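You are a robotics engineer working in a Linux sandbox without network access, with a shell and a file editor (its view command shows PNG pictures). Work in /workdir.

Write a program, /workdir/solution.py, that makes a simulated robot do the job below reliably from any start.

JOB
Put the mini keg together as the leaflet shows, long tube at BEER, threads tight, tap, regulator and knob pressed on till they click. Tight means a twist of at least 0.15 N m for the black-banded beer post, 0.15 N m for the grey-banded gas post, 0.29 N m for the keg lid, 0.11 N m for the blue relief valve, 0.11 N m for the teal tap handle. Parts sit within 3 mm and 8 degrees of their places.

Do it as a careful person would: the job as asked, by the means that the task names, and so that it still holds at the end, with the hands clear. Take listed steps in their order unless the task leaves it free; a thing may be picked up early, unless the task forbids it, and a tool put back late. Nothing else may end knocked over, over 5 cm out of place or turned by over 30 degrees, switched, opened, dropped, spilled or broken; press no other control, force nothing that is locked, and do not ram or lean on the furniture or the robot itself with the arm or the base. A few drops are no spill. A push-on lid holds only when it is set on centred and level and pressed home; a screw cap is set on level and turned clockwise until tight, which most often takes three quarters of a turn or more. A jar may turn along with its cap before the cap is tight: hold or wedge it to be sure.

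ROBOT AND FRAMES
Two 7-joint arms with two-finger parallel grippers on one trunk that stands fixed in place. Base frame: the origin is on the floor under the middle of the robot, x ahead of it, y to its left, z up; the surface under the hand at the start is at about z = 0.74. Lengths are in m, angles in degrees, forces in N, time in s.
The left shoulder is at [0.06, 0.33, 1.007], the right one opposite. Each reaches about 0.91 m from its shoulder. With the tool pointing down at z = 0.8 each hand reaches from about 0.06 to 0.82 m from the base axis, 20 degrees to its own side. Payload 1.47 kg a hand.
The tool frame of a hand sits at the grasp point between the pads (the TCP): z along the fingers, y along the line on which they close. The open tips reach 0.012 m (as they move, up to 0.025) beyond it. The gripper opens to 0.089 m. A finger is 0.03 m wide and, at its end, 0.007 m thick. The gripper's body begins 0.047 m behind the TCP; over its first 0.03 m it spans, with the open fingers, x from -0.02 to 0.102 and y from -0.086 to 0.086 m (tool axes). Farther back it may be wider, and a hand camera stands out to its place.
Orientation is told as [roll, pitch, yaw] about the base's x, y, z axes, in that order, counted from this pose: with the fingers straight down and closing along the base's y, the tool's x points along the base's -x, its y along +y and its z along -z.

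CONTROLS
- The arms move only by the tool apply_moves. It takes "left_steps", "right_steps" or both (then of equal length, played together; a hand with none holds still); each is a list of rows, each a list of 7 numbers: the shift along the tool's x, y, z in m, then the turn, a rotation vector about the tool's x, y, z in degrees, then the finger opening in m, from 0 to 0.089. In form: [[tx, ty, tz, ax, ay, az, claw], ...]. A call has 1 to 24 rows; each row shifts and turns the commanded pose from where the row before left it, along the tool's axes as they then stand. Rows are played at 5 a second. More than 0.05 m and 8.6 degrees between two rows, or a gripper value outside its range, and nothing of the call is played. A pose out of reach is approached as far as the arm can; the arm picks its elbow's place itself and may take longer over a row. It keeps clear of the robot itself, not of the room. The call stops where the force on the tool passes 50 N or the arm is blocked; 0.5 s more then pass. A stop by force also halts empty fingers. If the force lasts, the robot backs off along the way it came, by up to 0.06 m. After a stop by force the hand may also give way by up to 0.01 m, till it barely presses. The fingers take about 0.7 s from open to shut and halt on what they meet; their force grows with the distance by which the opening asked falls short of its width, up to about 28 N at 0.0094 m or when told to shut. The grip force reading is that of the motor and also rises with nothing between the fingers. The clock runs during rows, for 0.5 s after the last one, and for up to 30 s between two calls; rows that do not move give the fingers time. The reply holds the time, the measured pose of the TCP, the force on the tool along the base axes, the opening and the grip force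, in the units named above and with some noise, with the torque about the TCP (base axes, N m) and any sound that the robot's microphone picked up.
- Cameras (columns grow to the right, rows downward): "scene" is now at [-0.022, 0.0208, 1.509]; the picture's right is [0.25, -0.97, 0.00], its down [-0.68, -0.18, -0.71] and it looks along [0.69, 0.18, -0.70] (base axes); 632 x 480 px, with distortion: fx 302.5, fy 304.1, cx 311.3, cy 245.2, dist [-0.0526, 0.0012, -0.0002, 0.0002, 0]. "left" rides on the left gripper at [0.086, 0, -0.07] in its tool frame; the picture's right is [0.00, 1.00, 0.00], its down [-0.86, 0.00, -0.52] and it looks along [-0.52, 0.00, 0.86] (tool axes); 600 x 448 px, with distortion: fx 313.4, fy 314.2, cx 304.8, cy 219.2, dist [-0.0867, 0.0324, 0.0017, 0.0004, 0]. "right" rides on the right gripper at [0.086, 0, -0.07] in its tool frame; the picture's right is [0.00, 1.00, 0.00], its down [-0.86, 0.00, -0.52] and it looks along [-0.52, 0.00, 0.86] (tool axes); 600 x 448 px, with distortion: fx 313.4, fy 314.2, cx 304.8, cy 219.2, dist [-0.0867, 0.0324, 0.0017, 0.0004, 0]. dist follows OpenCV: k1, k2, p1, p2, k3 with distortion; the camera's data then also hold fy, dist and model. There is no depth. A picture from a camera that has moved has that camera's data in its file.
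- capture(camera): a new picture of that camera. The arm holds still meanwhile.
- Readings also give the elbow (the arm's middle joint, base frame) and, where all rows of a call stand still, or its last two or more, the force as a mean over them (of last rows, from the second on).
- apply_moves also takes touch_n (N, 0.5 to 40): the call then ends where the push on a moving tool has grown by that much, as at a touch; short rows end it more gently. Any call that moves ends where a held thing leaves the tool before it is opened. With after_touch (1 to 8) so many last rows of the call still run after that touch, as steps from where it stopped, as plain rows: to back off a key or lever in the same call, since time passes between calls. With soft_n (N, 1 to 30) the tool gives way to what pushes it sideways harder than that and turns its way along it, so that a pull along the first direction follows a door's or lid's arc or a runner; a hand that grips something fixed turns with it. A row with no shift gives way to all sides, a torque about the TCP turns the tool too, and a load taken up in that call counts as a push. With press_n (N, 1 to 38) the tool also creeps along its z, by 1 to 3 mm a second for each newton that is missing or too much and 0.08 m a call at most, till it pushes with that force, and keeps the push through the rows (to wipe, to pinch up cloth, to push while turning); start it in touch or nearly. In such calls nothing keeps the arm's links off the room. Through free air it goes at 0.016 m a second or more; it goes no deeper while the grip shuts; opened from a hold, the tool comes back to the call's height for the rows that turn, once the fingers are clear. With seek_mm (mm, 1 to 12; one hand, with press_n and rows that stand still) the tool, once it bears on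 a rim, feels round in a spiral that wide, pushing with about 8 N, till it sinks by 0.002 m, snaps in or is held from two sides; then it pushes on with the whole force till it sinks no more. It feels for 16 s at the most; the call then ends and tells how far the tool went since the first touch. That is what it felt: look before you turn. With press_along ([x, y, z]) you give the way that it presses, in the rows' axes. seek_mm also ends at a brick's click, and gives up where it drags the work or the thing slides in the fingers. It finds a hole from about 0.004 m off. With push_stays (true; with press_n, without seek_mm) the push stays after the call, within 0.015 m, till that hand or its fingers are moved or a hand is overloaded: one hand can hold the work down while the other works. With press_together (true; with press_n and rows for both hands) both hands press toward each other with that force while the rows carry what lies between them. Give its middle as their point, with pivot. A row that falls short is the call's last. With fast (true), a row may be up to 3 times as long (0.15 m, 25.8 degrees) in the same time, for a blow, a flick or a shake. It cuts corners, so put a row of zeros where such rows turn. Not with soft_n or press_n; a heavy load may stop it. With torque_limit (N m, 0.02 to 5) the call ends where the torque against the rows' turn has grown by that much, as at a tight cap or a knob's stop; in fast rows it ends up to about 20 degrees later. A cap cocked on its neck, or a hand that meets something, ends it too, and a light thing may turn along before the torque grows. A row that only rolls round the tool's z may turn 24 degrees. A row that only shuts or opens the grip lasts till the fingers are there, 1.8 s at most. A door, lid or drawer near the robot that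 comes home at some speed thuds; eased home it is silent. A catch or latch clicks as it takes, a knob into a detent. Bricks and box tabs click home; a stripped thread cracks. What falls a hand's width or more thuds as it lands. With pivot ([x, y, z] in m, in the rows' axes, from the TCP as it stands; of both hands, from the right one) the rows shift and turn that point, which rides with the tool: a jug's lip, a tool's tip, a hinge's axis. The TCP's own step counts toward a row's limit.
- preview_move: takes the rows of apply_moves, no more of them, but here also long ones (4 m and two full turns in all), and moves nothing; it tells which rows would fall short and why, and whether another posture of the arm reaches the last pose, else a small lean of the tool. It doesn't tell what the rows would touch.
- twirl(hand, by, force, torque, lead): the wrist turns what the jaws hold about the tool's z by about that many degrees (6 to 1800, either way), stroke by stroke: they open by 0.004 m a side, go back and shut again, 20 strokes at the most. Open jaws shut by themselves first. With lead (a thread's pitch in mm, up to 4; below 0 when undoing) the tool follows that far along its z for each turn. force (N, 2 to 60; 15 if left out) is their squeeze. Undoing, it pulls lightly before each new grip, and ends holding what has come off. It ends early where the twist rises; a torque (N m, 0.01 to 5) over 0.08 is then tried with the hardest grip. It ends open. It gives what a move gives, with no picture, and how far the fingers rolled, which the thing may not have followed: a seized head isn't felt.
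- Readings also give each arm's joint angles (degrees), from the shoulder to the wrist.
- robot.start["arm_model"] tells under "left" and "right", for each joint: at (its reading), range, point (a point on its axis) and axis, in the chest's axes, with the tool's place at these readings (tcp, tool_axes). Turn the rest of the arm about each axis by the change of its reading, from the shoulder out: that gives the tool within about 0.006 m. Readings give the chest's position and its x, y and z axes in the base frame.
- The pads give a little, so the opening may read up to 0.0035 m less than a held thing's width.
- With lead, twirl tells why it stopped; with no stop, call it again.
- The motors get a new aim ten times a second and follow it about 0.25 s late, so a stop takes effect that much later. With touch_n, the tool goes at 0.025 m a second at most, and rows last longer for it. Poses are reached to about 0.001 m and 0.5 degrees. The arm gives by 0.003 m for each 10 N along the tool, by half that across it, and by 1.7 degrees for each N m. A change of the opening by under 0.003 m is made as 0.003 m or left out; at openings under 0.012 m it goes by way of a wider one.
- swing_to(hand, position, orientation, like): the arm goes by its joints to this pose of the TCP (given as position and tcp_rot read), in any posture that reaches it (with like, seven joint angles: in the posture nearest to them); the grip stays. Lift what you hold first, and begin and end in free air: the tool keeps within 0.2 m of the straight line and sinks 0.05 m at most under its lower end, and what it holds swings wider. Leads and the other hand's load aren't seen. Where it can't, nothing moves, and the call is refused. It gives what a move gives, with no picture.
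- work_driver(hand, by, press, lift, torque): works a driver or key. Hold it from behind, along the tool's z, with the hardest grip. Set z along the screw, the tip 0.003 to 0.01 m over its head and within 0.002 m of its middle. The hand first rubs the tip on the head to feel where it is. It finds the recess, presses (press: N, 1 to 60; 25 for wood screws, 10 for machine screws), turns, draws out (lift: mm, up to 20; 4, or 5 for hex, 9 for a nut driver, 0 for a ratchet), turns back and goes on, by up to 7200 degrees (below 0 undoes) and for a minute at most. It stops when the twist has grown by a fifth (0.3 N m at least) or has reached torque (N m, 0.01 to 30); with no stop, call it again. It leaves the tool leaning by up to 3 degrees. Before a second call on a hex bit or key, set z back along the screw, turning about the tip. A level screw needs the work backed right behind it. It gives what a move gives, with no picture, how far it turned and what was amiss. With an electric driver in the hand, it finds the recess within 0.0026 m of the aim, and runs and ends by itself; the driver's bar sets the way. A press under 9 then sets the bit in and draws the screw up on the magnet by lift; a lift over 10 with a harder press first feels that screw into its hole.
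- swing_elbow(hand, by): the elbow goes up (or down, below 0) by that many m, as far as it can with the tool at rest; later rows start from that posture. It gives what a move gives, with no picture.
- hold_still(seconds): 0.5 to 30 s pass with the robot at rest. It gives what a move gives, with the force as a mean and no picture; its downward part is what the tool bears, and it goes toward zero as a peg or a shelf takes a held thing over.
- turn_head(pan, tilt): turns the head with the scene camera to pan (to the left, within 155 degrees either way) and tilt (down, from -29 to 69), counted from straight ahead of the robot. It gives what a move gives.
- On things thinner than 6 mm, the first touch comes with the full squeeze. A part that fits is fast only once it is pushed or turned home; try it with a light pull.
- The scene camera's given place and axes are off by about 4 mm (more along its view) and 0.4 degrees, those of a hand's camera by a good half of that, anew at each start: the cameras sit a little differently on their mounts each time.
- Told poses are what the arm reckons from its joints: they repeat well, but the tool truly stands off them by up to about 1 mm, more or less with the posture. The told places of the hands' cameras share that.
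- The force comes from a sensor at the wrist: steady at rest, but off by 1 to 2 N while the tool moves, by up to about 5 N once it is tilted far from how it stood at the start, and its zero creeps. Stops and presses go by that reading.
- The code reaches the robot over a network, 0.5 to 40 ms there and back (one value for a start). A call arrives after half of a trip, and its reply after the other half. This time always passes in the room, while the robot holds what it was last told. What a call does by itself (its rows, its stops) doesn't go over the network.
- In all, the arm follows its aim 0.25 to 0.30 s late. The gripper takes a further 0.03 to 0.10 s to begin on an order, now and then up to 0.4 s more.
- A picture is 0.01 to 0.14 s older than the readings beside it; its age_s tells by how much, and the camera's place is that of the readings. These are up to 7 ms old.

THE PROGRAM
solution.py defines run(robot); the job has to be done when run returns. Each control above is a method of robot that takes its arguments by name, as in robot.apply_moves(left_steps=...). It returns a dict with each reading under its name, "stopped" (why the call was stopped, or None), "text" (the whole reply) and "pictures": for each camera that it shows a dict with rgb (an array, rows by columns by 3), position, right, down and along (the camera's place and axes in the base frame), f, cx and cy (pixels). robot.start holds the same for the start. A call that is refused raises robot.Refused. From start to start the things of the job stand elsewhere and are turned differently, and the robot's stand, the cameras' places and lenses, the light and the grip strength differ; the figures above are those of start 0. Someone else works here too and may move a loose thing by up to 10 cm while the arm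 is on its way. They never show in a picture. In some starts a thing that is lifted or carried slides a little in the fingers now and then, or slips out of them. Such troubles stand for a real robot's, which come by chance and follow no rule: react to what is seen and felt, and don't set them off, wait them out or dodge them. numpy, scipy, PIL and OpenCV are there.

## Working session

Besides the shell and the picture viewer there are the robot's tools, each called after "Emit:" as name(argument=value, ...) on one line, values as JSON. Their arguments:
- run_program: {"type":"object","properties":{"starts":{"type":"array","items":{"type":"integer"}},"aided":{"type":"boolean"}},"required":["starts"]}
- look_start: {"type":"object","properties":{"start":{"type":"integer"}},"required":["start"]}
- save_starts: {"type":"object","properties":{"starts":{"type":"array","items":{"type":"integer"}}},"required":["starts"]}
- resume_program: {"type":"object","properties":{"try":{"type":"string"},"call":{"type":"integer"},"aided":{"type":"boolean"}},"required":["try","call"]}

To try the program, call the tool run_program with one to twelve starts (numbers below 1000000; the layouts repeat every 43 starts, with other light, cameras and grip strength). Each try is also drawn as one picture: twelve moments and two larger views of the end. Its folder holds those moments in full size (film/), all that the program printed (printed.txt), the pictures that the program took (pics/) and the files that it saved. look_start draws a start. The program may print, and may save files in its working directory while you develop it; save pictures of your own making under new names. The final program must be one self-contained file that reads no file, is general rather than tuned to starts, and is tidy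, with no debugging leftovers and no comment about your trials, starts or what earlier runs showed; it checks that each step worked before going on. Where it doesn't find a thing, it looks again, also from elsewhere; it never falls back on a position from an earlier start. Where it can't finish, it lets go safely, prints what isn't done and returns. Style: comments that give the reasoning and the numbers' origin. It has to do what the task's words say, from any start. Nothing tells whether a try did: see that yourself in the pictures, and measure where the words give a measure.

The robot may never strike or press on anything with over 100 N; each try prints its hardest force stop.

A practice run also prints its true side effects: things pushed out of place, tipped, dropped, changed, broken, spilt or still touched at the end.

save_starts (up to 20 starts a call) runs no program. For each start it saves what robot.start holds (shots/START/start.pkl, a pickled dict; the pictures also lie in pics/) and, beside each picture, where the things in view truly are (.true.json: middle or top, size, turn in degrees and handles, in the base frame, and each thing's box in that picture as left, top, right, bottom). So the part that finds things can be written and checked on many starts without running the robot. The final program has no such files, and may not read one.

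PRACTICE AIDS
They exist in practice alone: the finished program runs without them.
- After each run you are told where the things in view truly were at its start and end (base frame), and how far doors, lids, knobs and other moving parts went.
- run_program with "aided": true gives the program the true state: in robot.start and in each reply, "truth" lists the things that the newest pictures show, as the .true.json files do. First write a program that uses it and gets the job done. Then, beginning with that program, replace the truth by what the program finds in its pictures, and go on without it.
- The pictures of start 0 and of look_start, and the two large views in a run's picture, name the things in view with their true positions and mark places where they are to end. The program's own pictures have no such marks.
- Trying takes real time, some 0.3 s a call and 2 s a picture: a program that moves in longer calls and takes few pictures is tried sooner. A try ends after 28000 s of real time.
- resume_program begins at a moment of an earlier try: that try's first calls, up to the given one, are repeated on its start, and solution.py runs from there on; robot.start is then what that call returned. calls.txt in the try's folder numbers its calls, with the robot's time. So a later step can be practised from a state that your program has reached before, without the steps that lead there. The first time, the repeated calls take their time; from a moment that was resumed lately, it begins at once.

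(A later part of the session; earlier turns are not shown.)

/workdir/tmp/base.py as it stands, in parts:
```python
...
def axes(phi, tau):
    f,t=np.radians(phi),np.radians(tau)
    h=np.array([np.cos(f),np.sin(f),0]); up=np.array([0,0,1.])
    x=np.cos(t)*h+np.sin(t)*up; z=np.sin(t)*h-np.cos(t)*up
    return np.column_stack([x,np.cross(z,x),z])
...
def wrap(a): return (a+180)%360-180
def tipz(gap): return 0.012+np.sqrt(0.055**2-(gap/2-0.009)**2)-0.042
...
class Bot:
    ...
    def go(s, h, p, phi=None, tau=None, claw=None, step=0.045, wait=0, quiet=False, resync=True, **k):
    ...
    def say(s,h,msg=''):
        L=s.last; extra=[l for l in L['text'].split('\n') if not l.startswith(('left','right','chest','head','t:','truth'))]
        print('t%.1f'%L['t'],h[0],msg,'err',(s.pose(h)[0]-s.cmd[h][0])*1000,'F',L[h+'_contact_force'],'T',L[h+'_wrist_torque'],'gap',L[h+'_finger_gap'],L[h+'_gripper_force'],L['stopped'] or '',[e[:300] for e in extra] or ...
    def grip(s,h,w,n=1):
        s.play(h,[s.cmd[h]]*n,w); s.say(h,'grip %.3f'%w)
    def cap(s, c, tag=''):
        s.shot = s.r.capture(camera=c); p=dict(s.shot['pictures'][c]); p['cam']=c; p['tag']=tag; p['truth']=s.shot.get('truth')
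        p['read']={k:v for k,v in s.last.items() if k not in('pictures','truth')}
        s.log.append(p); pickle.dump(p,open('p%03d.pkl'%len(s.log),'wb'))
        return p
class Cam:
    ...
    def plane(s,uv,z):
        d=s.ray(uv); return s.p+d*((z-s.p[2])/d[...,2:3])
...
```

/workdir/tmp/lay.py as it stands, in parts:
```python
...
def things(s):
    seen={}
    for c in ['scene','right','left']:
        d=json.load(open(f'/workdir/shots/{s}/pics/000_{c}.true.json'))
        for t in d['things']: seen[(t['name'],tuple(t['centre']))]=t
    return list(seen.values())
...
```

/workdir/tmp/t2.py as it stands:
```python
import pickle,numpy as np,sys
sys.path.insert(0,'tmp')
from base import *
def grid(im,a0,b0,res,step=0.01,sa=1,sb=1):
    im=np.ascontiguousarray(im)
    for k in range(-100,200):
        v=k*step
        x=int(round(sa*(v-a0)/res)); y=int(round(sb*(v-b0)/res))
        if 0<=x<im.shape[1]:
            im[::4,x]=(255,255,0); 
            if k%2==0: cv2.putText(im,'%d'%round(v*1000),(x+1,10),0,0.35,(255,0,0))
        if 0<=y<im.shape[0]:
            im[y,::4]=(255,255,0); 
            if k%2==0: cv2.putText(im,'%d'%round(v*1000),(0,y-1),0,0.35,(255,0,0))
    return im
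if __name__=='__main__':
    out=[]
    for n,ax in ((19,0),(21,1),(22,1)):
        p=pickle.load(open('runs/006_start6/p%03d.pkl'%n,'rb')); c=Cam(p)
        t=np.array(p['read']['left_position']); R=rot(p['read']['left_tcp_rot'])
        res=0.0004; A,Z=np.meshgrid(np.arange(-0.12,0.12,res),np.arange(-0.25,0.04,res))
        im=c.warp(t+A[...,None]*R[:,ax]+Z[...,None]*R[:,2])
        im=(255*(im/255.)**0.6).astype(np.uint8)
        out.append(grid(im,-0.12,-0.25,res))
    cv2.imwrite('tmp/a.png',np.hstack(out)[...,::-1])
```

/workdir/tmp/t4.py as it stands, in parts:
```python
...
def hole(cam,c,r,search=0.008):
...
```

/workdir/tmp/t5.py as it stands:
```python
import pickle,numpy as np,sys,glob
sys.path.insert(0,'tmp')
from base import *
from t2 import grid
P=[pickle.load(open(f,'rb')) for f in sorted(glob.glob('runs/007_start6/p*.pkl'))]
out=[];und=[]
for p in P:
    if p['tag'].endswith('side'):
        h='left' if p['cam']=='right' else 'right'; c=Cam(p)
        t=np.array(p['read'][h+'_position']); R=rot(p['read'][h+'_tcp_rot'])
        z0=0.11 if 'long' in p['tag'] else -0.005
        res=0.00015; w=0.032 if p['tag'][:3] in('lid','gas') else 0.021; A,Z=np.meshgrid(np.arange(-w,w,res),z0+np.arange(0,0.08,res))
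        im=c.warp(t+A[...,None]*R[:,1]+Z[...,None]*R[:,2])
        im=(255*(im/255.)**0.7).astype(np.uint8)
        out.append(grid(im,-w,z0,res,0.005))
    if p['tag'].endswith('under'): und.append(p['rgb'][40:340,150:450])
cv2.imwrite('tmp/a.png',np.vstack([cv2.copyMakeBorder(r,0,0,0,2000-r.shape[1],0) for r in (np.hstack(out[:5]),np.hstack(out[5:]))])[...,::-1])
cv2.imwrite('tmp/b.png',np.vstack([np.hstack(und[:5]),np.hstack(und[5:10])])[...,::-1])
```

View /workdir/tmp/a.png

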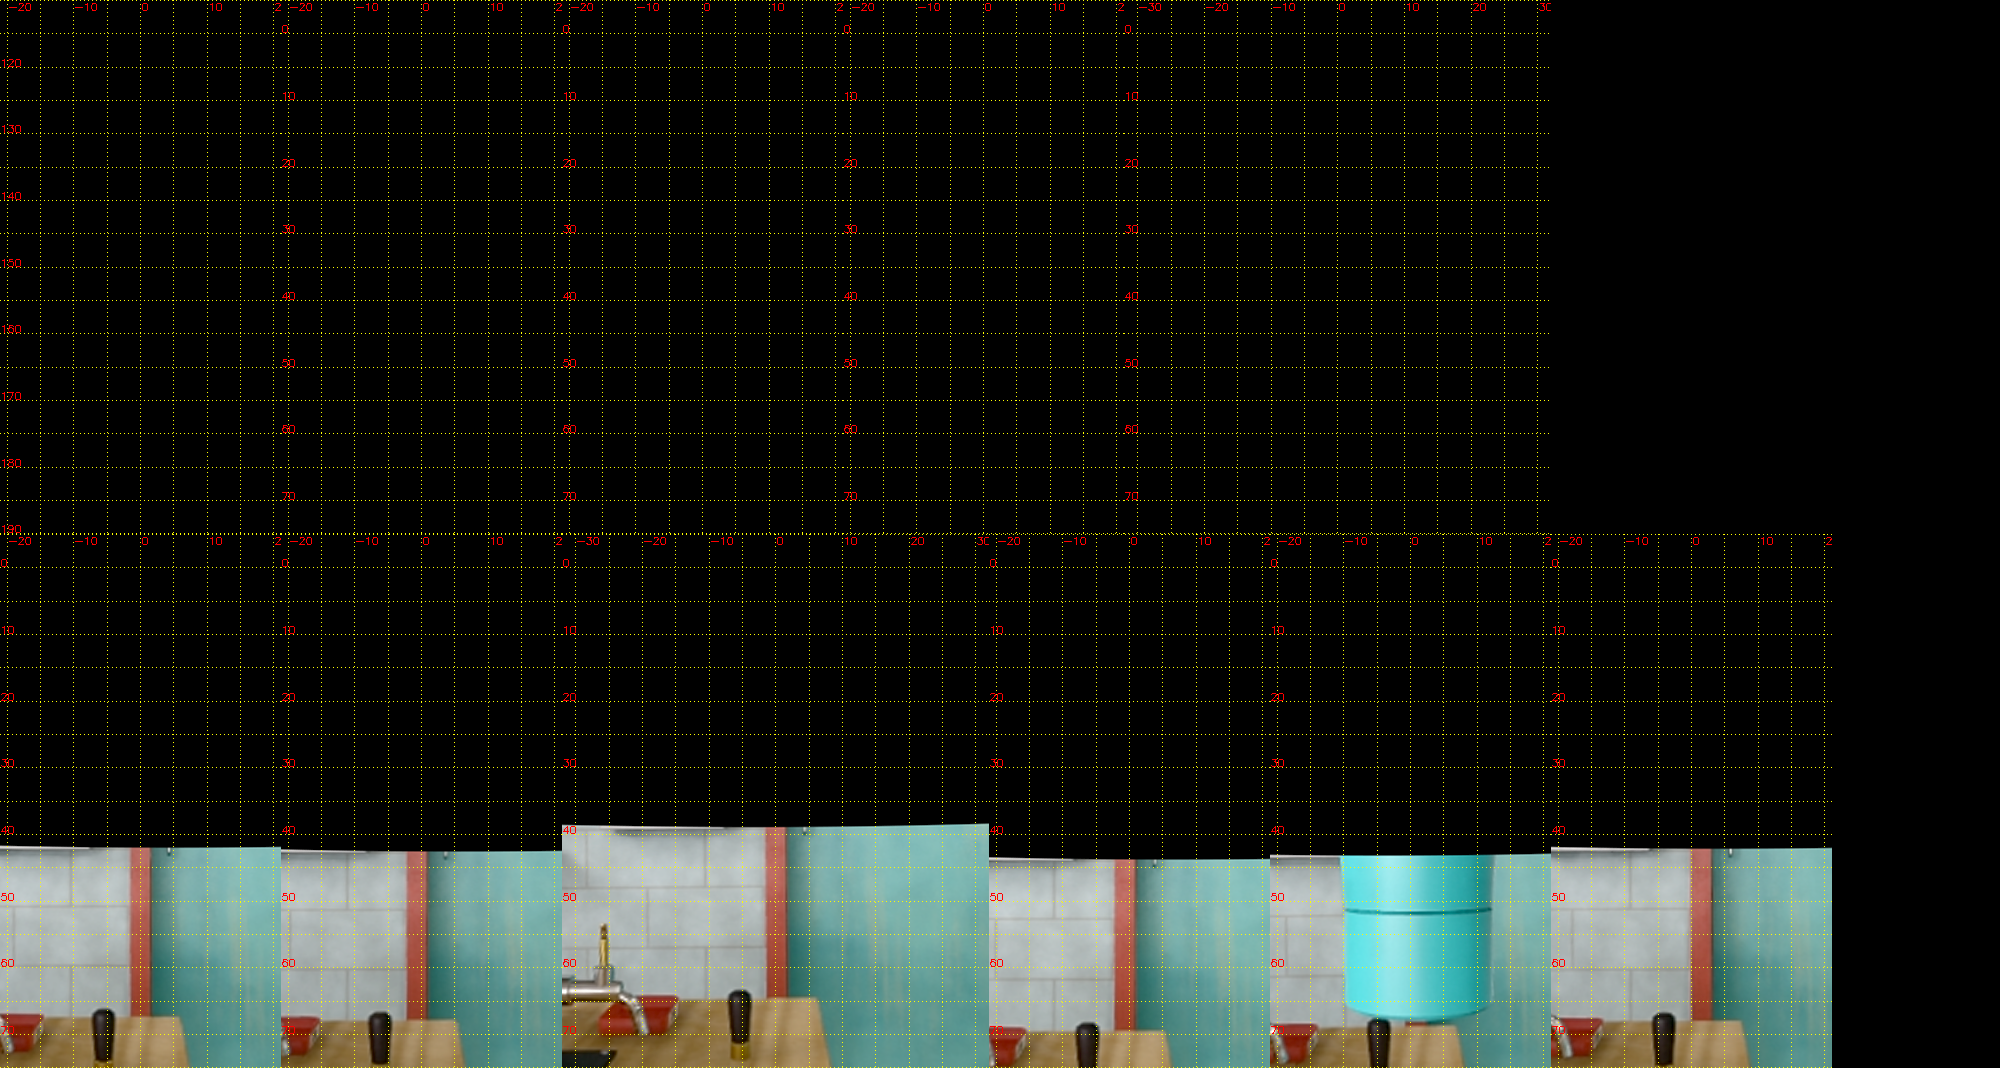

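View /workdir/tmp/b.png

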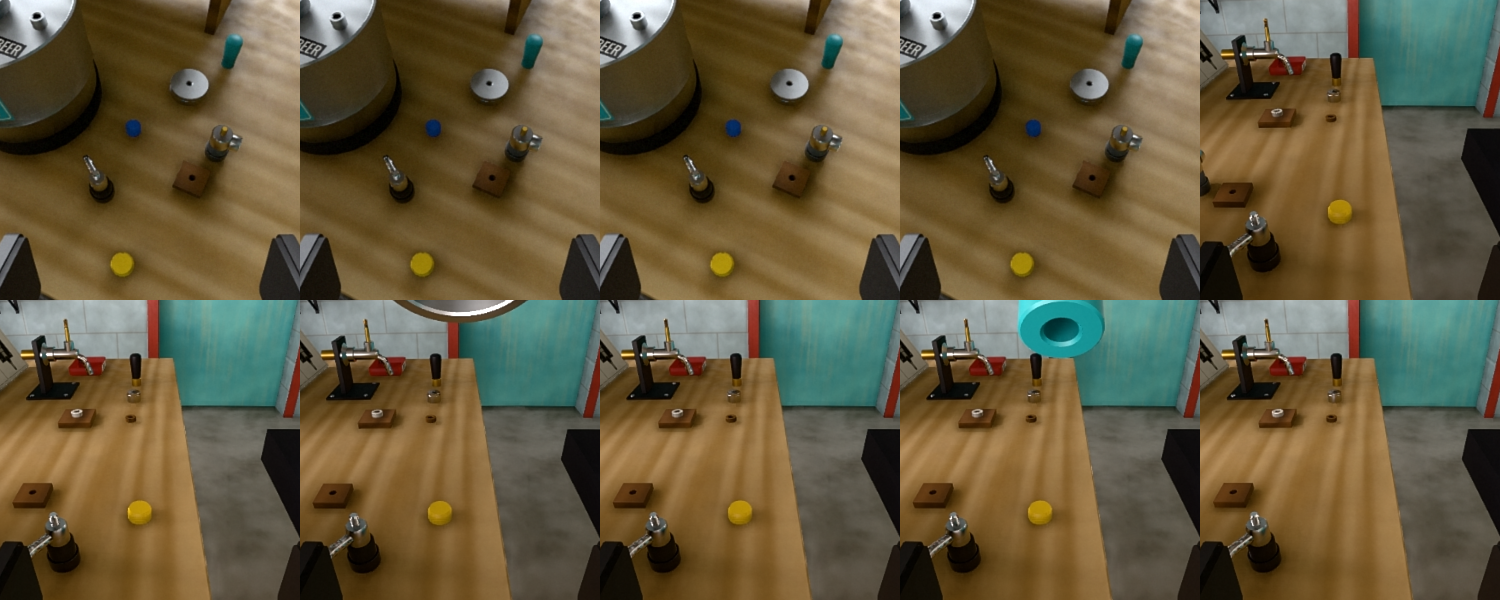

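```bash
cd /workdir; grep -n "reg\|t26\|t27" runs/007_start6/printed.txt | cut -c1-200; cat > tmp/sel.py <<'EOF'
import pickle,numpy as np,sys,glob,cv2,re
d,pat=sys.argv[1:3]; cols=int(sys.argv[3]) if len(sys.argv)>3 else 4; sc=float(sys.argv[4]) if len(sys.argv)>4 else 0.75
crop=list(map(int,sys.argv[5].split(','))) if len(sys.argv)>5 else None
d=glob.glob('/workdir/runs/%s*'%d)[0]
ims=[]
for f in sorted(glob.glob(d+'/p[0-9]*.pkl')):
    p=pickle.load(open(f,'rb'))
    if re.search(pat,f[-7:-4]+' '+p['tag']):
        im=p['rgb'][:448,:600]
        if crop: im=im[crop[1]:crop[3],crop[0]:crop[2]]
        im=cv2.resize(im,None,fx=sc,fy=sc,interpolation=cv2.INTER_AREA if sc<1 else cv2.INTER_CUBIC); cv2.putText(im,f[-7:-4]+' '+p['cam'][0]+' '+p['tag'],(3,12),0,0.45,(255,255,0)); ims.append(im)
while len(ims)%cols: ims.append(ims[0]*0)
cv2.imwrite('/workdir/tmp/a.png',np.vstack([np.hstack(ims[i:i+cols]) for i in range(0,len(ims),cols)])[...,::-1])
EOF
python3 tmp/sel.py 007 'held' 6 1.2 170,130,430,400
```

```text
36:t257.0 r reg down err [-0.6     0.4     0.3091] F [-0.7, 0.0, 0.2] T [0.0, -0.1, -0.01] gap 0.0504 0.0  
38:t262.8 r go [ 0.36  -0.08   1.037] -90 0 err [0. 0. 0.] F [-0.5, -0.3, 0.1] T [0.04, -0.06, -0.01] gap 0.0 22.2 stopped in row 9 (right hand): the held thing left the tool; the commanded pose is no
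39:t276.8 r reg back err [ 0.6    -0.8    -0.1909] F [-0.6, -0.3, 0.3] T [0.04, -0.09, 0.0] gap 0.0 22.9  
40:t277.9 r grip 0.050 err [ 0.6    -0.8     0.0091] F [-0.7, -0.2, 0.3] T [0.02, -0.09, -0.01] gap 0.0497 0.1  
```

View /workdir/tmp/a.png

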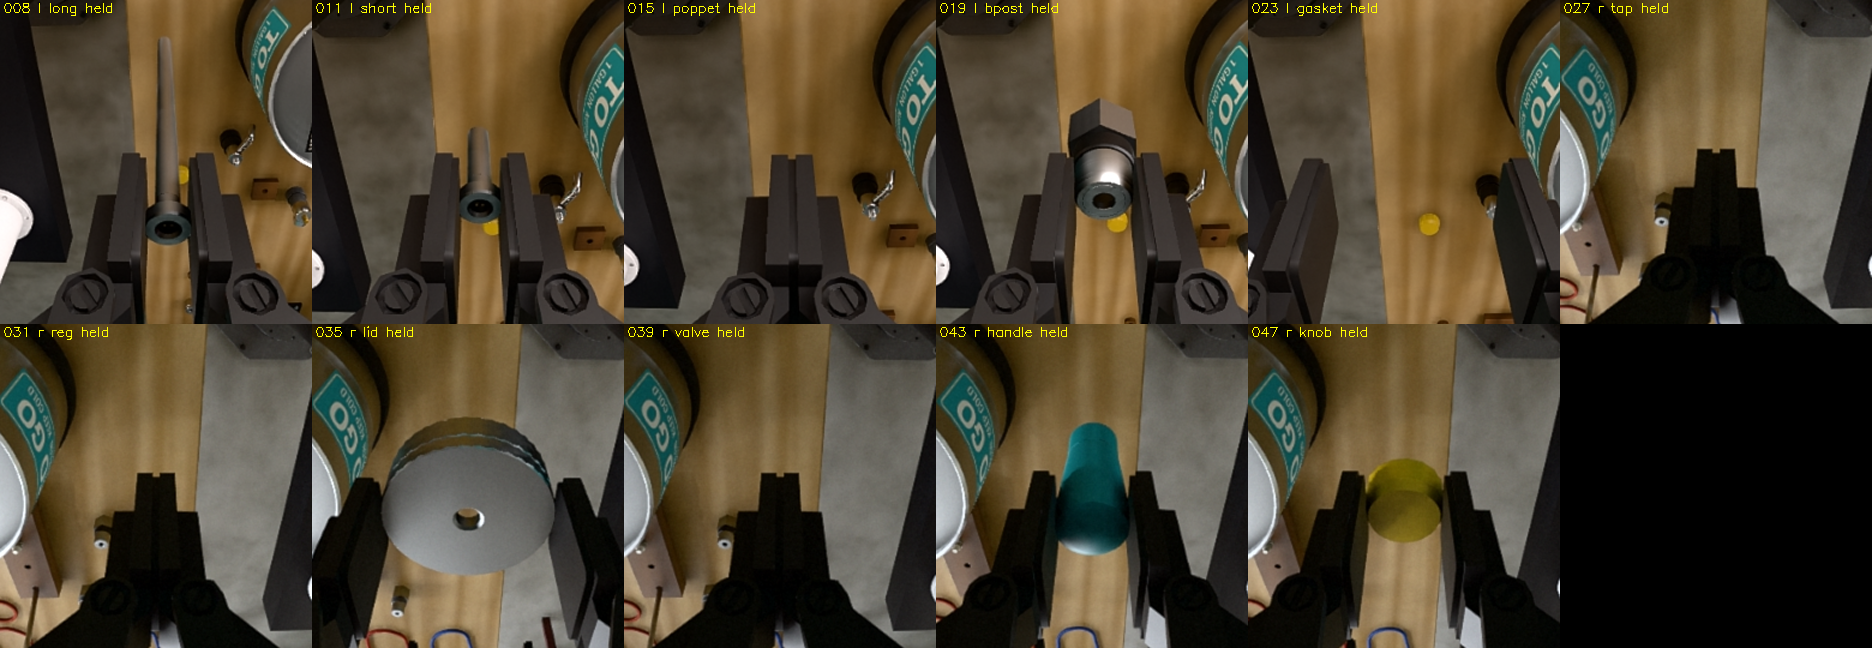

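View /workdir/runs/007_start6/film.png

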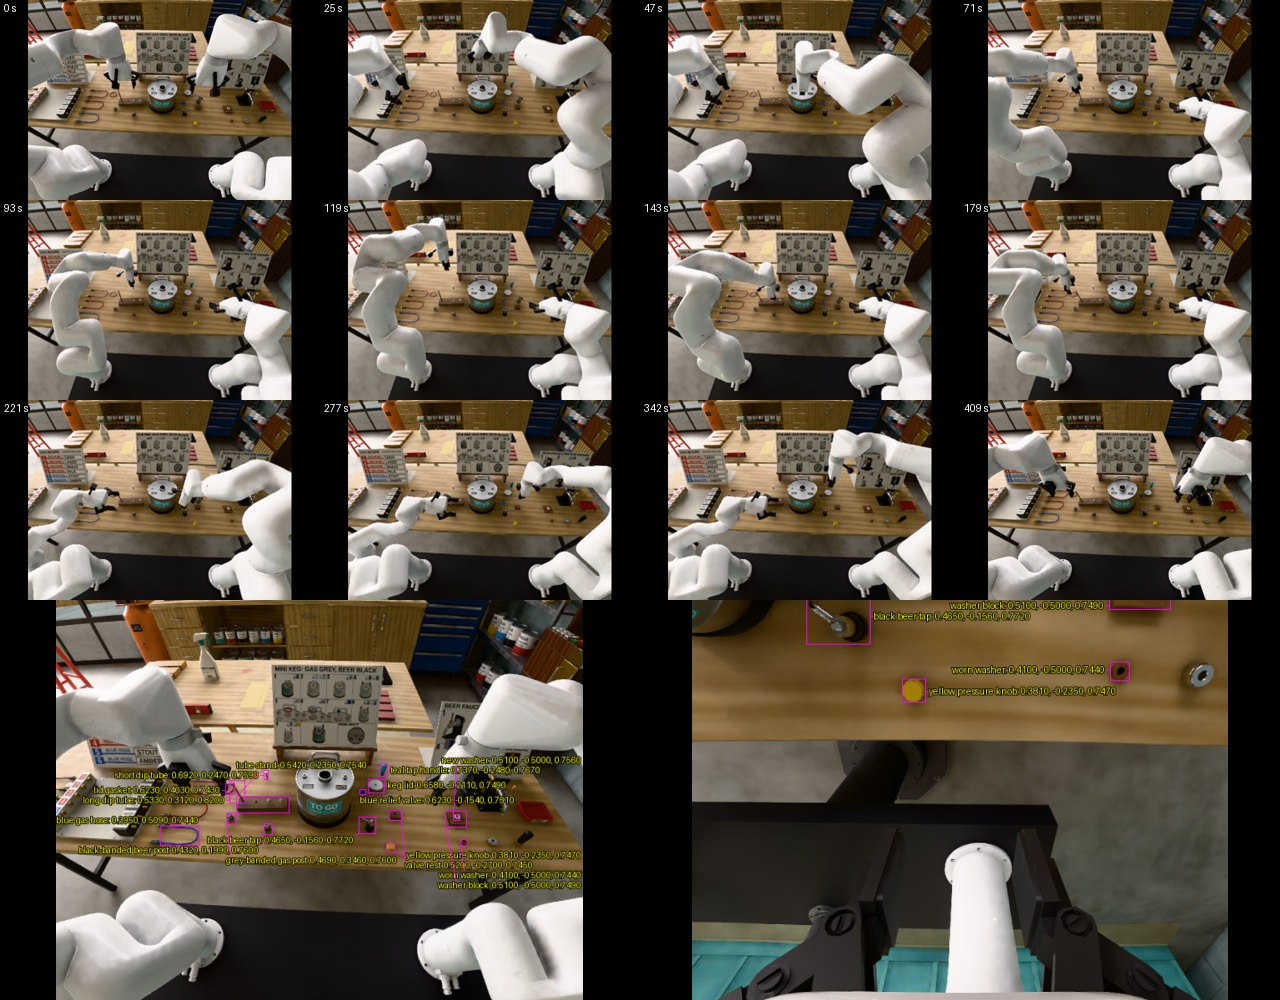

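```bash
cd /workdir; cat > tmp/t6.py <<'EOF'
from t4 import *
P=[pickle.load(open('runs/006_start6/p%03d.pkl'%n,'rb')) for n in list(range(1,8))+list(range(10,17))]+[pickle.load(open('runs/007_start6/p%03d.pkl'%n,'rb')) for n in range(1,7)]
obs=[]
for i,p in enumerate(P):
    cam=Cam(p)
    for k,(c,r) in enumerate((((0.55,-0.068,0.912),0.0043),((0.55,0.068,0.912),0.0043),((0.55,0,0.916),0.0198))):
        uv,cc,rr,e=hole(cam,c,r)
        if e<0.00015 and abs(rr-r)<0.0008: obs.append((i,k,uv))
def res(q,full=False):
    out=[]
    for i,k,uv in obs:
        d=q[8:14] if P[i]['cam']=='left' else q[14:20]
        cam=Cam(P[i],d[:3],d[3:]); z=q[4] if k<2 else q[5]; r=q[6] if k<2 else q[7]
        c=(q[:2] if P[i]['cam']=='right' else q[20:22])+[-1,1,0][k]*q[3]*np.array([-np.sin(q[2]),np.cos(q[2])])
        E=cam.plane(uv,z)[:,:2]-c; e=np.hypot(*E.T)-r; out.append(e/0.0002*0.16/(cam.p[2]-z))
        if full:
            f=least_squares(lambda q:np.hypot(*(E-q[:2]).T)-q[2],[0,0,r],loss='soft_l1',f_scale=0.0002); print(i,k,(f.x*1000).round(2),end=' | ' if k<2 else '\n')
    out.append(q[8:20]/np.array([.002]*3+[.005]*3+[.002]*3+[.005]*3))
    return np.concatenate(out)
f=least_squares(res,[0.55,0,0,0.068,0.912,0.916,0.0043,0.02]+[0]*12+[0.55,0],loss='soft_l1',x_scale=0.001)
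np.set_printoptions(precision=5); print(f.x[:8],f.x[8:14],f.x[14:20],f.x[20:]); res(f.x,True)
EOF
PYTHONPATH=tmp python3 tmp/t6.py
```

```text
Traceback (most recent call last):
  File "/workdir/tmp/t6.py", line 1, in <module>
    from t4 import *
  File "/workdir/tmp/t4.py", line 3, in <module>
    from base import *
  File "/workdir/tmp/base.py", line 1, in <module>
    import numpy as np, cv2, pickle
ModuleNotFoundError: No module named 'cv2'
```

```bash
cd /workdir; echo $PYTHONPATH; python3 tmp/t6.py
```

```text
[ 0.54917 -0.00049 -0.00368  0.06781  0.91206  0.91652  0.00417  0.01955] [-0.00086 -0.00025  0.00275  0.00097 -0.00606  0.00905] [ 0.0014  -0.00126 -0.00491 -0.00268  0.00518  0.00095] [0.54969 0.00079]
0 0 [-0.18  0.18  4.1 ] | 0 1 [-0.05  0.07  3.96] | 1 0 [ 0.07 -0.38  3.89] | 1 1 [-0.09 -0.05  4.2 ] | 1 2 [-0.1  -0.06 19.56]
2 0 [-0.19 -0.19  3.84] | 2 1 [ 0.01 -0.28  4.28] | 2 2 [-0.11 -0.1  19.52]
3 0 [-0.03  0.04  4.28] | 3 1 [ 0.11 -0.05  4.17] | 4 1 [-0.07 -0.07  4.11] | 4 2 [-0.07 -0.11 19.58]
5 0 [0.43 0.05 4.42] | 5 1 [0.16 0.27 3.8 ] | 5 2 [ 0.18 -0.02 19.46]
6 0 [-0.24 -0.06  4.22] | 6 1 [0.1  0.3  3.75] | 7 0 [-0.04  0.12  4.25] | 7 1 [0.24 0.12 4.15] | 7 2 [ 0.05 -0.04 19.53]
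8 0 [ 0.03 -0.08  4.29] | 8 1 [0.19 0.04 3.9 ] | 8 2 [ 0.11 -0.07 19.46]
9 0 [ 0.1  -0.08  4.38] | 9 1 [-0.07  0.22  3.97] | 9 2 [ 0.05 -0.03 19.57]
10 1 [-0.41  0.16  4.24] | 10 2 [-0.55  0.3  19.56]
11 0 [ 0.08 -0.06  4.34] | 11 1 [-0.07 -0.17  4.23] | 11 2 [ 0.06 -0.25 19.65]
12 0 [0.27 0.32 4.06] | 12 1 [ 0.32 -0.05  4.53] | 12 2 [ 0.11  0.04 19.61]
13 0 [-0.23  0.22  4.03] | 13 1 [-0.09 -0.1   4.31] | 13 2 [-0.21 -0.06 19.59]
14 1 [ 0.08 -0.1   4.02] | 15 0 [ 0.08 -0.12  3.94] | 15 1 [-0.02  0.17  4.32] | 15 2 [-0.01 -0.   19.58]
16 0 [ 0.28 -0.18  4.5 ] | 16 1 [-0.15  0.62  3.81] | 16 2 [-0.02  0.08 19.55]
18 0 [0.46 0.19 4.05] | 18 2 [ 0.55  0.55 19.46]
19 0 [0.2  0.27 4.43] | 19 1 [0.25 0.06 4.27] | 
```

```bash
cd /workdir; python3 -c "
import sys; sys.path.insert(0,'tmp')
from lay import things
for t in things(14): print(t['name'],t['centre'],t.get('yaw'))"
cat tmp/base.py > solution.py; cat >> solution.py <<'EOF'
def run(robot):
    b = Bot(robot)
    T={}
    def upd(tr):
        for t in tr[::-1]: T[t['name']]=t
    upd(robot.start['truth'])
    b.go('left',[0.35,0.4,1.05],0,0,quiet=True); b.go('right',[0.35,-0.4,1.05],0,0,quiet=True); upd(b.cap('scene')['truth'])
    L=[('short dip tube',0.769,0.03,60),('poppet',0.777,0.03,0),('grey-banded gas post',0.772,0.045,120),('lid gasket',0.7405,0.08,90),('long dip tube',0.875,0.03,90)]
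    Rr=[('black beer tap',0.785,0.05,None),('grey gas regulator',0.785,0.05,None),('keg lid',0.752,0.08,-90),('blue relief valve',0.755,0.04,-130),('teal tap handle',0.78,0.045,-140),('yellow pressure knob',0.748,0.05,-110)]
    for h,o,side,lst in (('left','right',1,L),('right','left',-1,Rr)):
        S=np.array([0.40,side*0.2,0.99]); 
        Rv=axes(side*40,80); V=S-0.095*np.array([np.cos(np.radians(40)),side*np.sin(np.radians(40)),0])+[0,0,0.03]
        pv=V-Rv@np.array([0.086,0,-0.07])
        b.go(o,[0.45,-side*0.1,1.05],side*40,40,claw=0.089); b.go(o,[0.4,-side*0.0,0.97],side*40,80); rest=b.cmd[o][0]
        for name,ztip,w,phi in lst:
            xy=T[name]['centre'][:2]
            if phi is None: phi=-90+wrap(2*(T[name]['yaw']-90+90))/2
            g=0.058 if 'lid' in name else 0.02
            z=ztip+tipz(g)
            b.go(h,[min(xy[0],0.6),xy[1],1.0],phi,0,claw=w,quiet=True); b.go(h,[*xy,z+0.06],wait=2,quiet=True); tr=b.cap(h,name+' pre')['truth']
            xy=min([t for t in tr if t['name']==name],key=lambda t:np.hypot(*(np.array(t['centre'][:2])-xy)))['centre'][:2]
            b.go(h,[*xy,z+0.03],wait=1,quiet=True); b.go(h,[*xy,z],wait=1,touch_n=5,quiet=True); b.say(h,name+' down')
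            b.grip(h,0.045 if name=='lid gasket' else 0.0)
            b.go(h,[*xy,z+0.04],wait=2,quiet=True); b.cap(h,name+' lifted'); b.go(h,[min(xy[0],0.6),xy[1],1.03],quiet=True)
            b.go(h,S+[0,0,tipz(g)+(0.11 if 'long' in name else 0.012)],side*40,0,wait=2); b.cap(h,name+' held')
            b.go(o,pv,wait=2,quiet=True); b.cap(o,name+' side')
            b.go(o,pv+[0,-side*0.01,-0.04],wait=1,quiet=True)
            if 'long' not in name:
                b.go(h,S+[0.02,side*0.02,0.02],side*40,-35,wait=2,quiet=True); b.cap(o,name+' under')
                b.go(h,S+[0,0,0.06],side*40,0,quiet=True)
            b.go(o,rest,quiet=True)
            b.go(h,[min(xy[0],0.6),xy[1],1.03],phi,0,quiet=True); b.go(h,[*xy,z+0.04],wait=2,quiet=True); b.go(h,[*xy,z+0.025],wait=2,quiet=True)
            b.go(h,[*xy,z-0.002],touch_n=2,step=0.004,quiet=True); b.grip(h,w); b.go(h,[*xy,z+0.05],quiet=True);b.go(h,[min(xy[0],0.6),xy[1],1.0],quiet=True)
        b.go(o,[0.45,-side*0.1,1.05],side*40,40,quiet=True); b.go(o,[0.36,-side*0.35,1.05],0,0,quiet=True)
        b.go(h,[0.36,side*0.35,1.05],0,0,quiet=True)
EOF
```

```text
long dip tube [0.587, 0.328, 0.82] -83.0
poppet [0.598, 0.232, 0.772] -83.0
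short dip tube [0.692, 0.116, 0.759] -83.0
poppet [0.604, 0.185, 0.772] -83.0
lid gasket [0.341, 0.116, 0.743] -62.0
black-banded beer post [0.717, 0.289, 0.76] -95.0
black beer tap [0.637, -0.17, 0.772] 125.0
grey-banded gas post [0.479, 0.225, 0.76] -138.0
grey gas regulator [0.671, -0.253, 0.772] -4.0
keg lid [0.588, -0.285, 0.749] -3.0
blue relief valve [0.401, -0.086, 0.75] 3.0
teal tap handle [0.521, -0.216, 0.767] -141.0
yellow pressure knob [0.411, -0.217, 0.747] 26.0
valve rest [0.52, -0.27, 0.745] -90.0
mini keg [0.55, 0.0, 0.843] -90.0
worn washer [0.41, -0.5, 0.744] -90.0
```

Emit:
run_program(starts=[14], aided=true)

```text
start 14: the program ran to its end; ended at 405 s after 285 calls; force stops 0; side effects: none; picture: runs/008_start14/film.png
truly, at the start (base frame, m): long dip tube middle [0.587, 0.328, 0.82], turned -83.0 degrees; poppet middle [0.598, 0.232, 0.772], turned -83.0 degrees; short dip tube middle [0.692, 0.116, 0.759], turned -83.0 degrees; poppet middle [0.604, 0.185, 0.772], turned -83.0 degrees; lid gasket middle [0.341, 0.116, 0.743], turned -62.0 degrees; black-banded beer post middle [0.717, 0.289, 0.76], turned -95.0 degrees; black beer tap middle [0.637, -0.17, 0.772], turned 125.0 degrees; grey-banded gas post middle [0.479, 0.225, 0.76], turned -138.0 degrees; grey gas regulator middle [0.671, -0.253, 0.772], turned -4.0 degrees; keg lid middle [0.588, -0.285, 0.749], turned -3.0 degrees; blue relief valve middle [0.401, -0.086, 0.75], turned 3.0 degrees; teal tap handle middle [0.521, -0.216, 0.767], turned -141.0 degrees; yellow pressure knob middle [0.411, -0.217, 0.747], turned 26.0 degrees; valve rest middle [0.52, -0.27, 0.745], turned -90.0 degrees; mini keg middle [0.55, 0.0, 0.843], turned -90.0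 degrees; worn washer middle [0.41, -0.5, 0.744], turned -90.0 degrees
truly, at the end (base frame, m): long dip tube middle [0.588, 0.327, 0.82], turned -83.0 degrees; lid gasket middle [0.34, 0.116, 0.743], turned -61.0 degrees; black-banded beer post middle [0.717, 0.289, 0.76], turned -95.0 degrees; black beer tap middle [0.637, -0.17, 0.772], turned 125.0 degrees; grey-banded gas post middle [0.479, 0.225, 0.76], turned -137.0 degrees; grey gas regulator middle [0.671, -0.253, 0.772], turned -4.0 degrees; keg lid middle [0.589, -0.285, 0.749], turned -3.0 degrees; blue relief valve middle [0.401, -0.085, 0.75], turned 3.0 degrees; teal tap handle middle [0.522, -0.215, 0.767], turned -141.0 degrees; yellow pressure knob middle [0.411, -0.217, 0.747], turned 27.0 degrees; worn washer middle [0.41, -0.5, 0.744], turned -90.0 degrees; blue gas hose middle [0.395, 0.509, 0.744]; valve rest middle [0.52, -0.27, 0.745], turned -90.0 degrees; new washer middle [0.51, -0.5, 0.756], turned -90.0 degrees; washer block middle [0.51, -0.5, 0.749], turned -90.0 degrees; red gas hose middle [0.51, 0.509, 0.744]
4.0  
t207.6 r go [ 0.4   -0.2    1.027] -40 0 err [ 0.4    -0.4    -0.3909] F [0.2, -0.4, -0.7] T [0.07, 0.03, 0.0] gap 0.0204 24.3  
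t225.9 r grip 0.050 err [ 0.   0.  -0.1] F [-0.2, -0.3, 0.0] T [0.04, -0.03, -0.01] gap 0.0504 0.2  
t235.1 r grey gas regulator down err [0.5    0.     0.7091] F [0.4, -0.1, 0.0] T [0.01, 0.05, -0.01] gap 0.0504 0.0  
t236.1 r grip 0.000 err [0.4    0.     0.6091] F [0.7, 0.1, 0.1] T [-0.02, 0.04, 0.0] gap 0.0281 23.3  
t241.6 r go [ 0.4   -0.2    1.027] -40 0 err [ 0.1     0.5    -1.2909] F [0.3, -0.1, -0.7] T [0.01, 0.03, -0.01] gap 0.0281 23.8  
t258.3 r grip 0.050 err [-0.1  0.   0. ] F [0.0, -0.2, 0.1] T [0.04, -0.02, -0.01] gap 0.0499 0.0  
t266.5 r keg lid down err [-0.3     0.1    -0.1348] F [-0.1, -0.2, 0.1] T [0.05, -0.02, -0.01] gap 0.08 0.1  
t268.3 r grip 0.000 err [-0.4     0.1    -0.0348] F [-0.4, -0.2, 0.3] T [0.04, -0.06, -0.01] gap 0.058 24.0  
t273.6 r go [ 0.4    -0.2     1.0232] -40 0 err [-0.6     1.     -1.1348] F [-0.1, -0.4, -1.0] T [0.07, -0.02, -0.01] gap 0.058 24.2  
t290.3 r grip 0.080 err [0. 0. 0.] F [0.1, -0.3, 0.1] T [0.05, 0.0, 0.0] gap 0.0804 0.0  
t299.6 r blue relief valve down err [-0.2    -0.3     0.1091] F [0.3, 0.0, -0.1] T [0.01, 0.02, -0.01] gap 0.0404 0.0  
t300.5 r grip 0.000 err [-0.3    -0.3     0.2091] F [-0.2, -0.1, 0.4] T [0.03, -0.04, -0.01] gap 0.0208 24.0  
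t306.7 r go [ 0.4   -0.2    1.027] -40 0 err [-0.3     0.5    -0.2909] F [0.2, 0.0, 0.2] T [0.0, 0.02, -0.01] gap 0.0208 24.1  
t324.4 r grip 0.040 err [-0.1  0.  -0.1] F [0.1, -0.1, 0.2] T [0.02, 0.0, -0.01] gap 0.0396 0.0  
t334.5 r teal tap handle down err [ 0.1    -0.2     0.5091] F [0.5, -0.2, 0.4] T [0.04, 0.06, -0.01] gap 0.0449 0.0  
t335.7 r grip 0.000 err [-0.3    -0.3     0.8091] F [0.3, -0.1, 0.4] T [0.02, 0.05, -0.01] gap 0.026 23.8  
t342.2 r go [ 0.4   -0.2    1.027] -40 0 err [1.     0.2    0.3091] F [0.5, -0.4, -0.1] T [0.07, 0.07, -0.01] gap 0.026 24.1  
t361.0 r grip 0.045 err [-0.1 -0.6 -0.3] F [0.2, -0.3, 0.3] T [0.05, 0.02, -0.01] gap 0.0456 0.2  
t369.6 r yellow pressure knob down err [-0.6     0.7    -0.8909] F [0.4, -0.6, 0.1] T [0.09, 0.05, -0.01] gap 0.0504 0.0  
t370.7 r grip 0.000 err [ 0.3     0.7    -0.8909] F [0.5, -0.1, 0.2] T [0.02, 0.06, -0.01] gap 0.0276 23.8  
t376.5 r go [ 0.4   -0.2    1.027] -40 0 err [ 0.3     0.2    -0.1909] F [0.2, -0.5, 0.0] T [0.08, 0.02, -0.01] gap 0.0276 23.9  
t394.5 r grip 0.050 err [0.1 0.  0. ] F [0.7, -0.8, 0.1] T [0.13, 0.1, -0.01] gap 0.0504 0.2
```

```bash
cd /workdir; grep "grip 0.0[04][05]\|stopped" runs/008_start14/printed.txt | cut -c1-150 | head -14; sed -i 's/007_start6/008_start14/' tmp/t5.py; sed -i "s/if p\['tag'\].endswith('under'): und.append(p\['rgb'\]\[40:340,150:450\])/if p['tag'].endswith('under'): und.append(p['rgb'][0:260,130:480])/; s/p\['tag'\]\[:3\] in('lid','gas')/'lid' in p['tag']/" tmp/t5.py; python3 tmp/t5.py
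```

```text
t23.3 l grip 0.000 err [-0.2     0.6    -0.7909] F [0.1, -0.1, 0.2] T [0.03, 0.03, 0.0] gap 0.0139 23.6  
t57.0 l grip 0.000 err [0.3    0.1    0.2091] F [0.1, -0.1, 0.1] T [0.02, 0.03, 0.0] gap 0.0115 23.7  
t91.1 l grip 0.000 err [-0.7     0.5    -0.0909] F [0.1, -0.2, 0.2] T [0.02, 0.02, 0.0] gap 0.0192 24.3  
t114.9 l grip 0.045 err [0. 0. 0.] F [0.3, -0.2, -0.1] T [0.03, 0.04, 0.0] gap 0.0451 0.0  
t125.4 l grip 0.045 err [ 0.8    -0.5     1.6652] F [-0.7, 0.7, 4.8] T [0.01, 0.12, -0.02] gap 0.0464 2.6  
t159.6 l grip 0.000 err [-0.1    -0.5    -0.0909] F [0.1, 0.1, -0.1] T [0.0, 0.01, 0.0] gap 0.0139 24.3  
t200.6 r grip 0.000 err [ 0.1     0.1    -0.3909] F [-0.3, -0.2, 0.4] T [0.0, 0.01, 0.0] gap 0.0204 24.0  
t236.1 r grip 0.000 err [0.4    0.     0.6091] F [0.7, 0.1, 0.1] T [-0.02, 0.04, 0.0] gap 0.0281 23.3  
t268.3 r grip 0.000 err [-0.4     0.1    -0.0348] F [-0.4, -0.2, 0.3] T [0.04, -0.06, -0.01] gap 0.058 24.0  
t300.5 r grip 0.000 err [-0.3    -0.3     0.2091] F [-0.2, -0.1, 0.4] T [0.03, -0.04, -0.01] gap 0.0208 24.0  
t324.4 r grip 0.040 err [-0.1  0.  -0.1] F [0.1, -0.1, 0.2] T [0.02, 0.0, -0.01] gap 0.0396 0.0  
t335.7 r grip 0.000 err [-0.3    -0.3     0.8091] F [0.3, -0.1, 0.4] T [0.02, 0.05, -0.01] gap 0.026 23.8  
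t361.0 r grip 0.045 err [-0.1 -0.6 -0.3] F [0.2, -0.3, 0.3] T [0.05, 0.02, -0.01] gap 0.0456 0.2  
t370.7 r grip 0.000 err [ 0.3     0.7    -0.8909] F [0.5, -0.1, 0.2] T [0.02, 0.06, -0.01] gap 0.0276 23.8  
```

View /workdir/tmp/a.png

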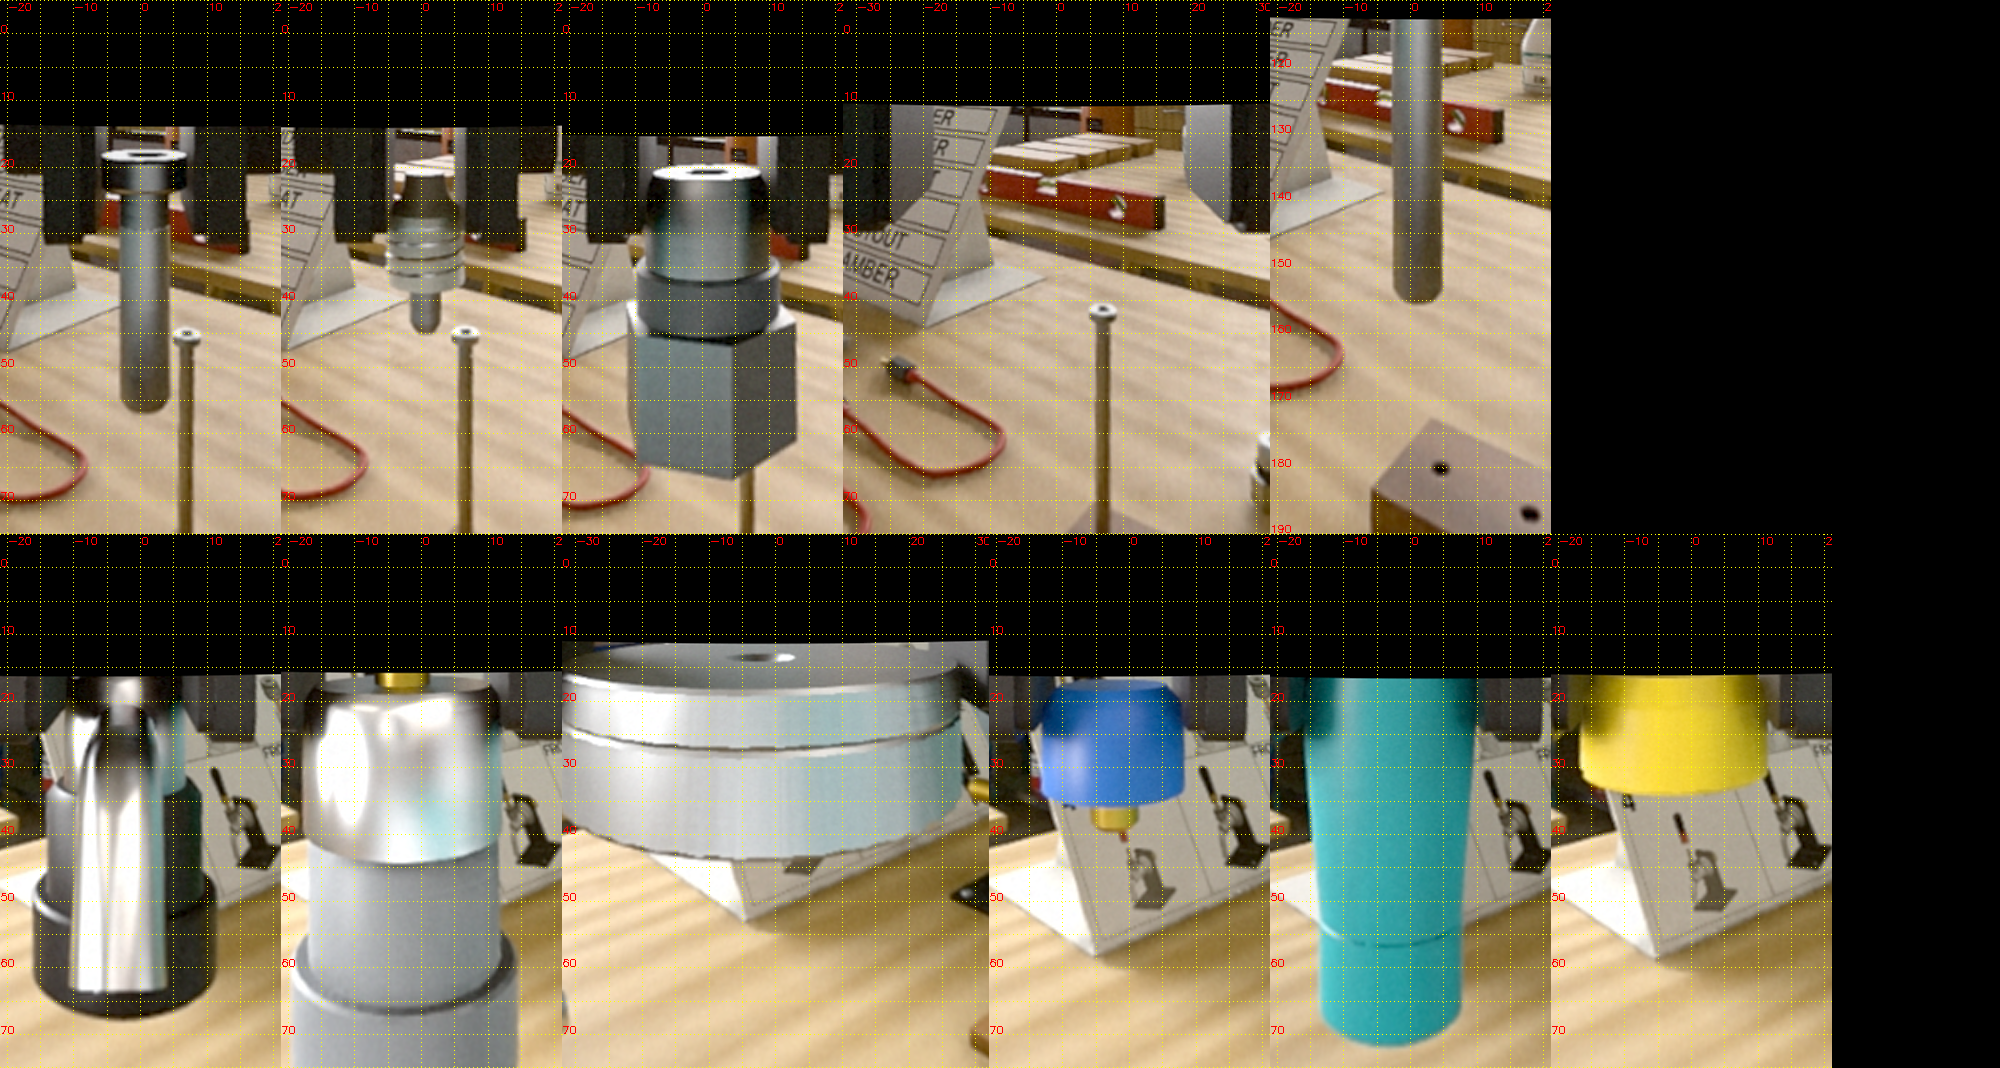

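View /workdir/tmp/b.png

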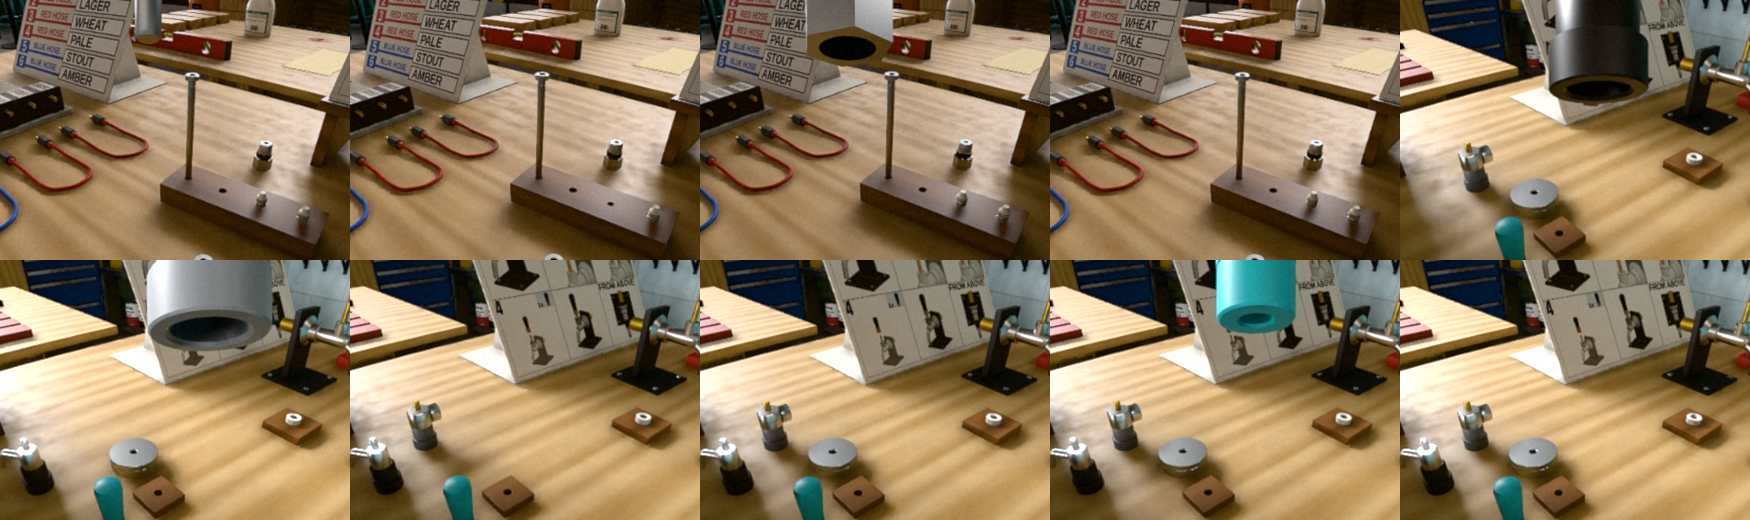

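```bash
cd /workdir; python3 tmp/sel.py 008 'gasket (pre|lifted)|(beer tap|regulator) (pre|held)|poppet (held|pre)' 4 1.7 170,110,440,380; grep -A3 "gasket down" runs/008_start14/printed.txt | cut -c1-200
```

```text
t124.2 l lid gasket down err [ 1.2     0.2    -0.3348] F [0.1, -0.2, 0.1] T [0.03, 0.01, 0.0] gap 0.0804 0.1  
t125.4 l grip 0.045 err [ 0.8    -0.5     1.6652] F [-0.7, 0.7, 4.8] T [0.01, 0.12, -0.02] gap 0.0464 2.6  
t131.6 l go [0.4    0.2    1.0232] 40 0 err [-0.4    -0.1    -0.2348] F [0.1, -0.2, -0.3] T [0.03, 0.01, 0.0] gap 0.0451 0.1  
t148.1 l grip 0.080 err [0.  0.1 0. ] F [0.3, -0.1, 0.2] T [0.02, 0.04, 0.0] gap 0.0804 0.2  
```

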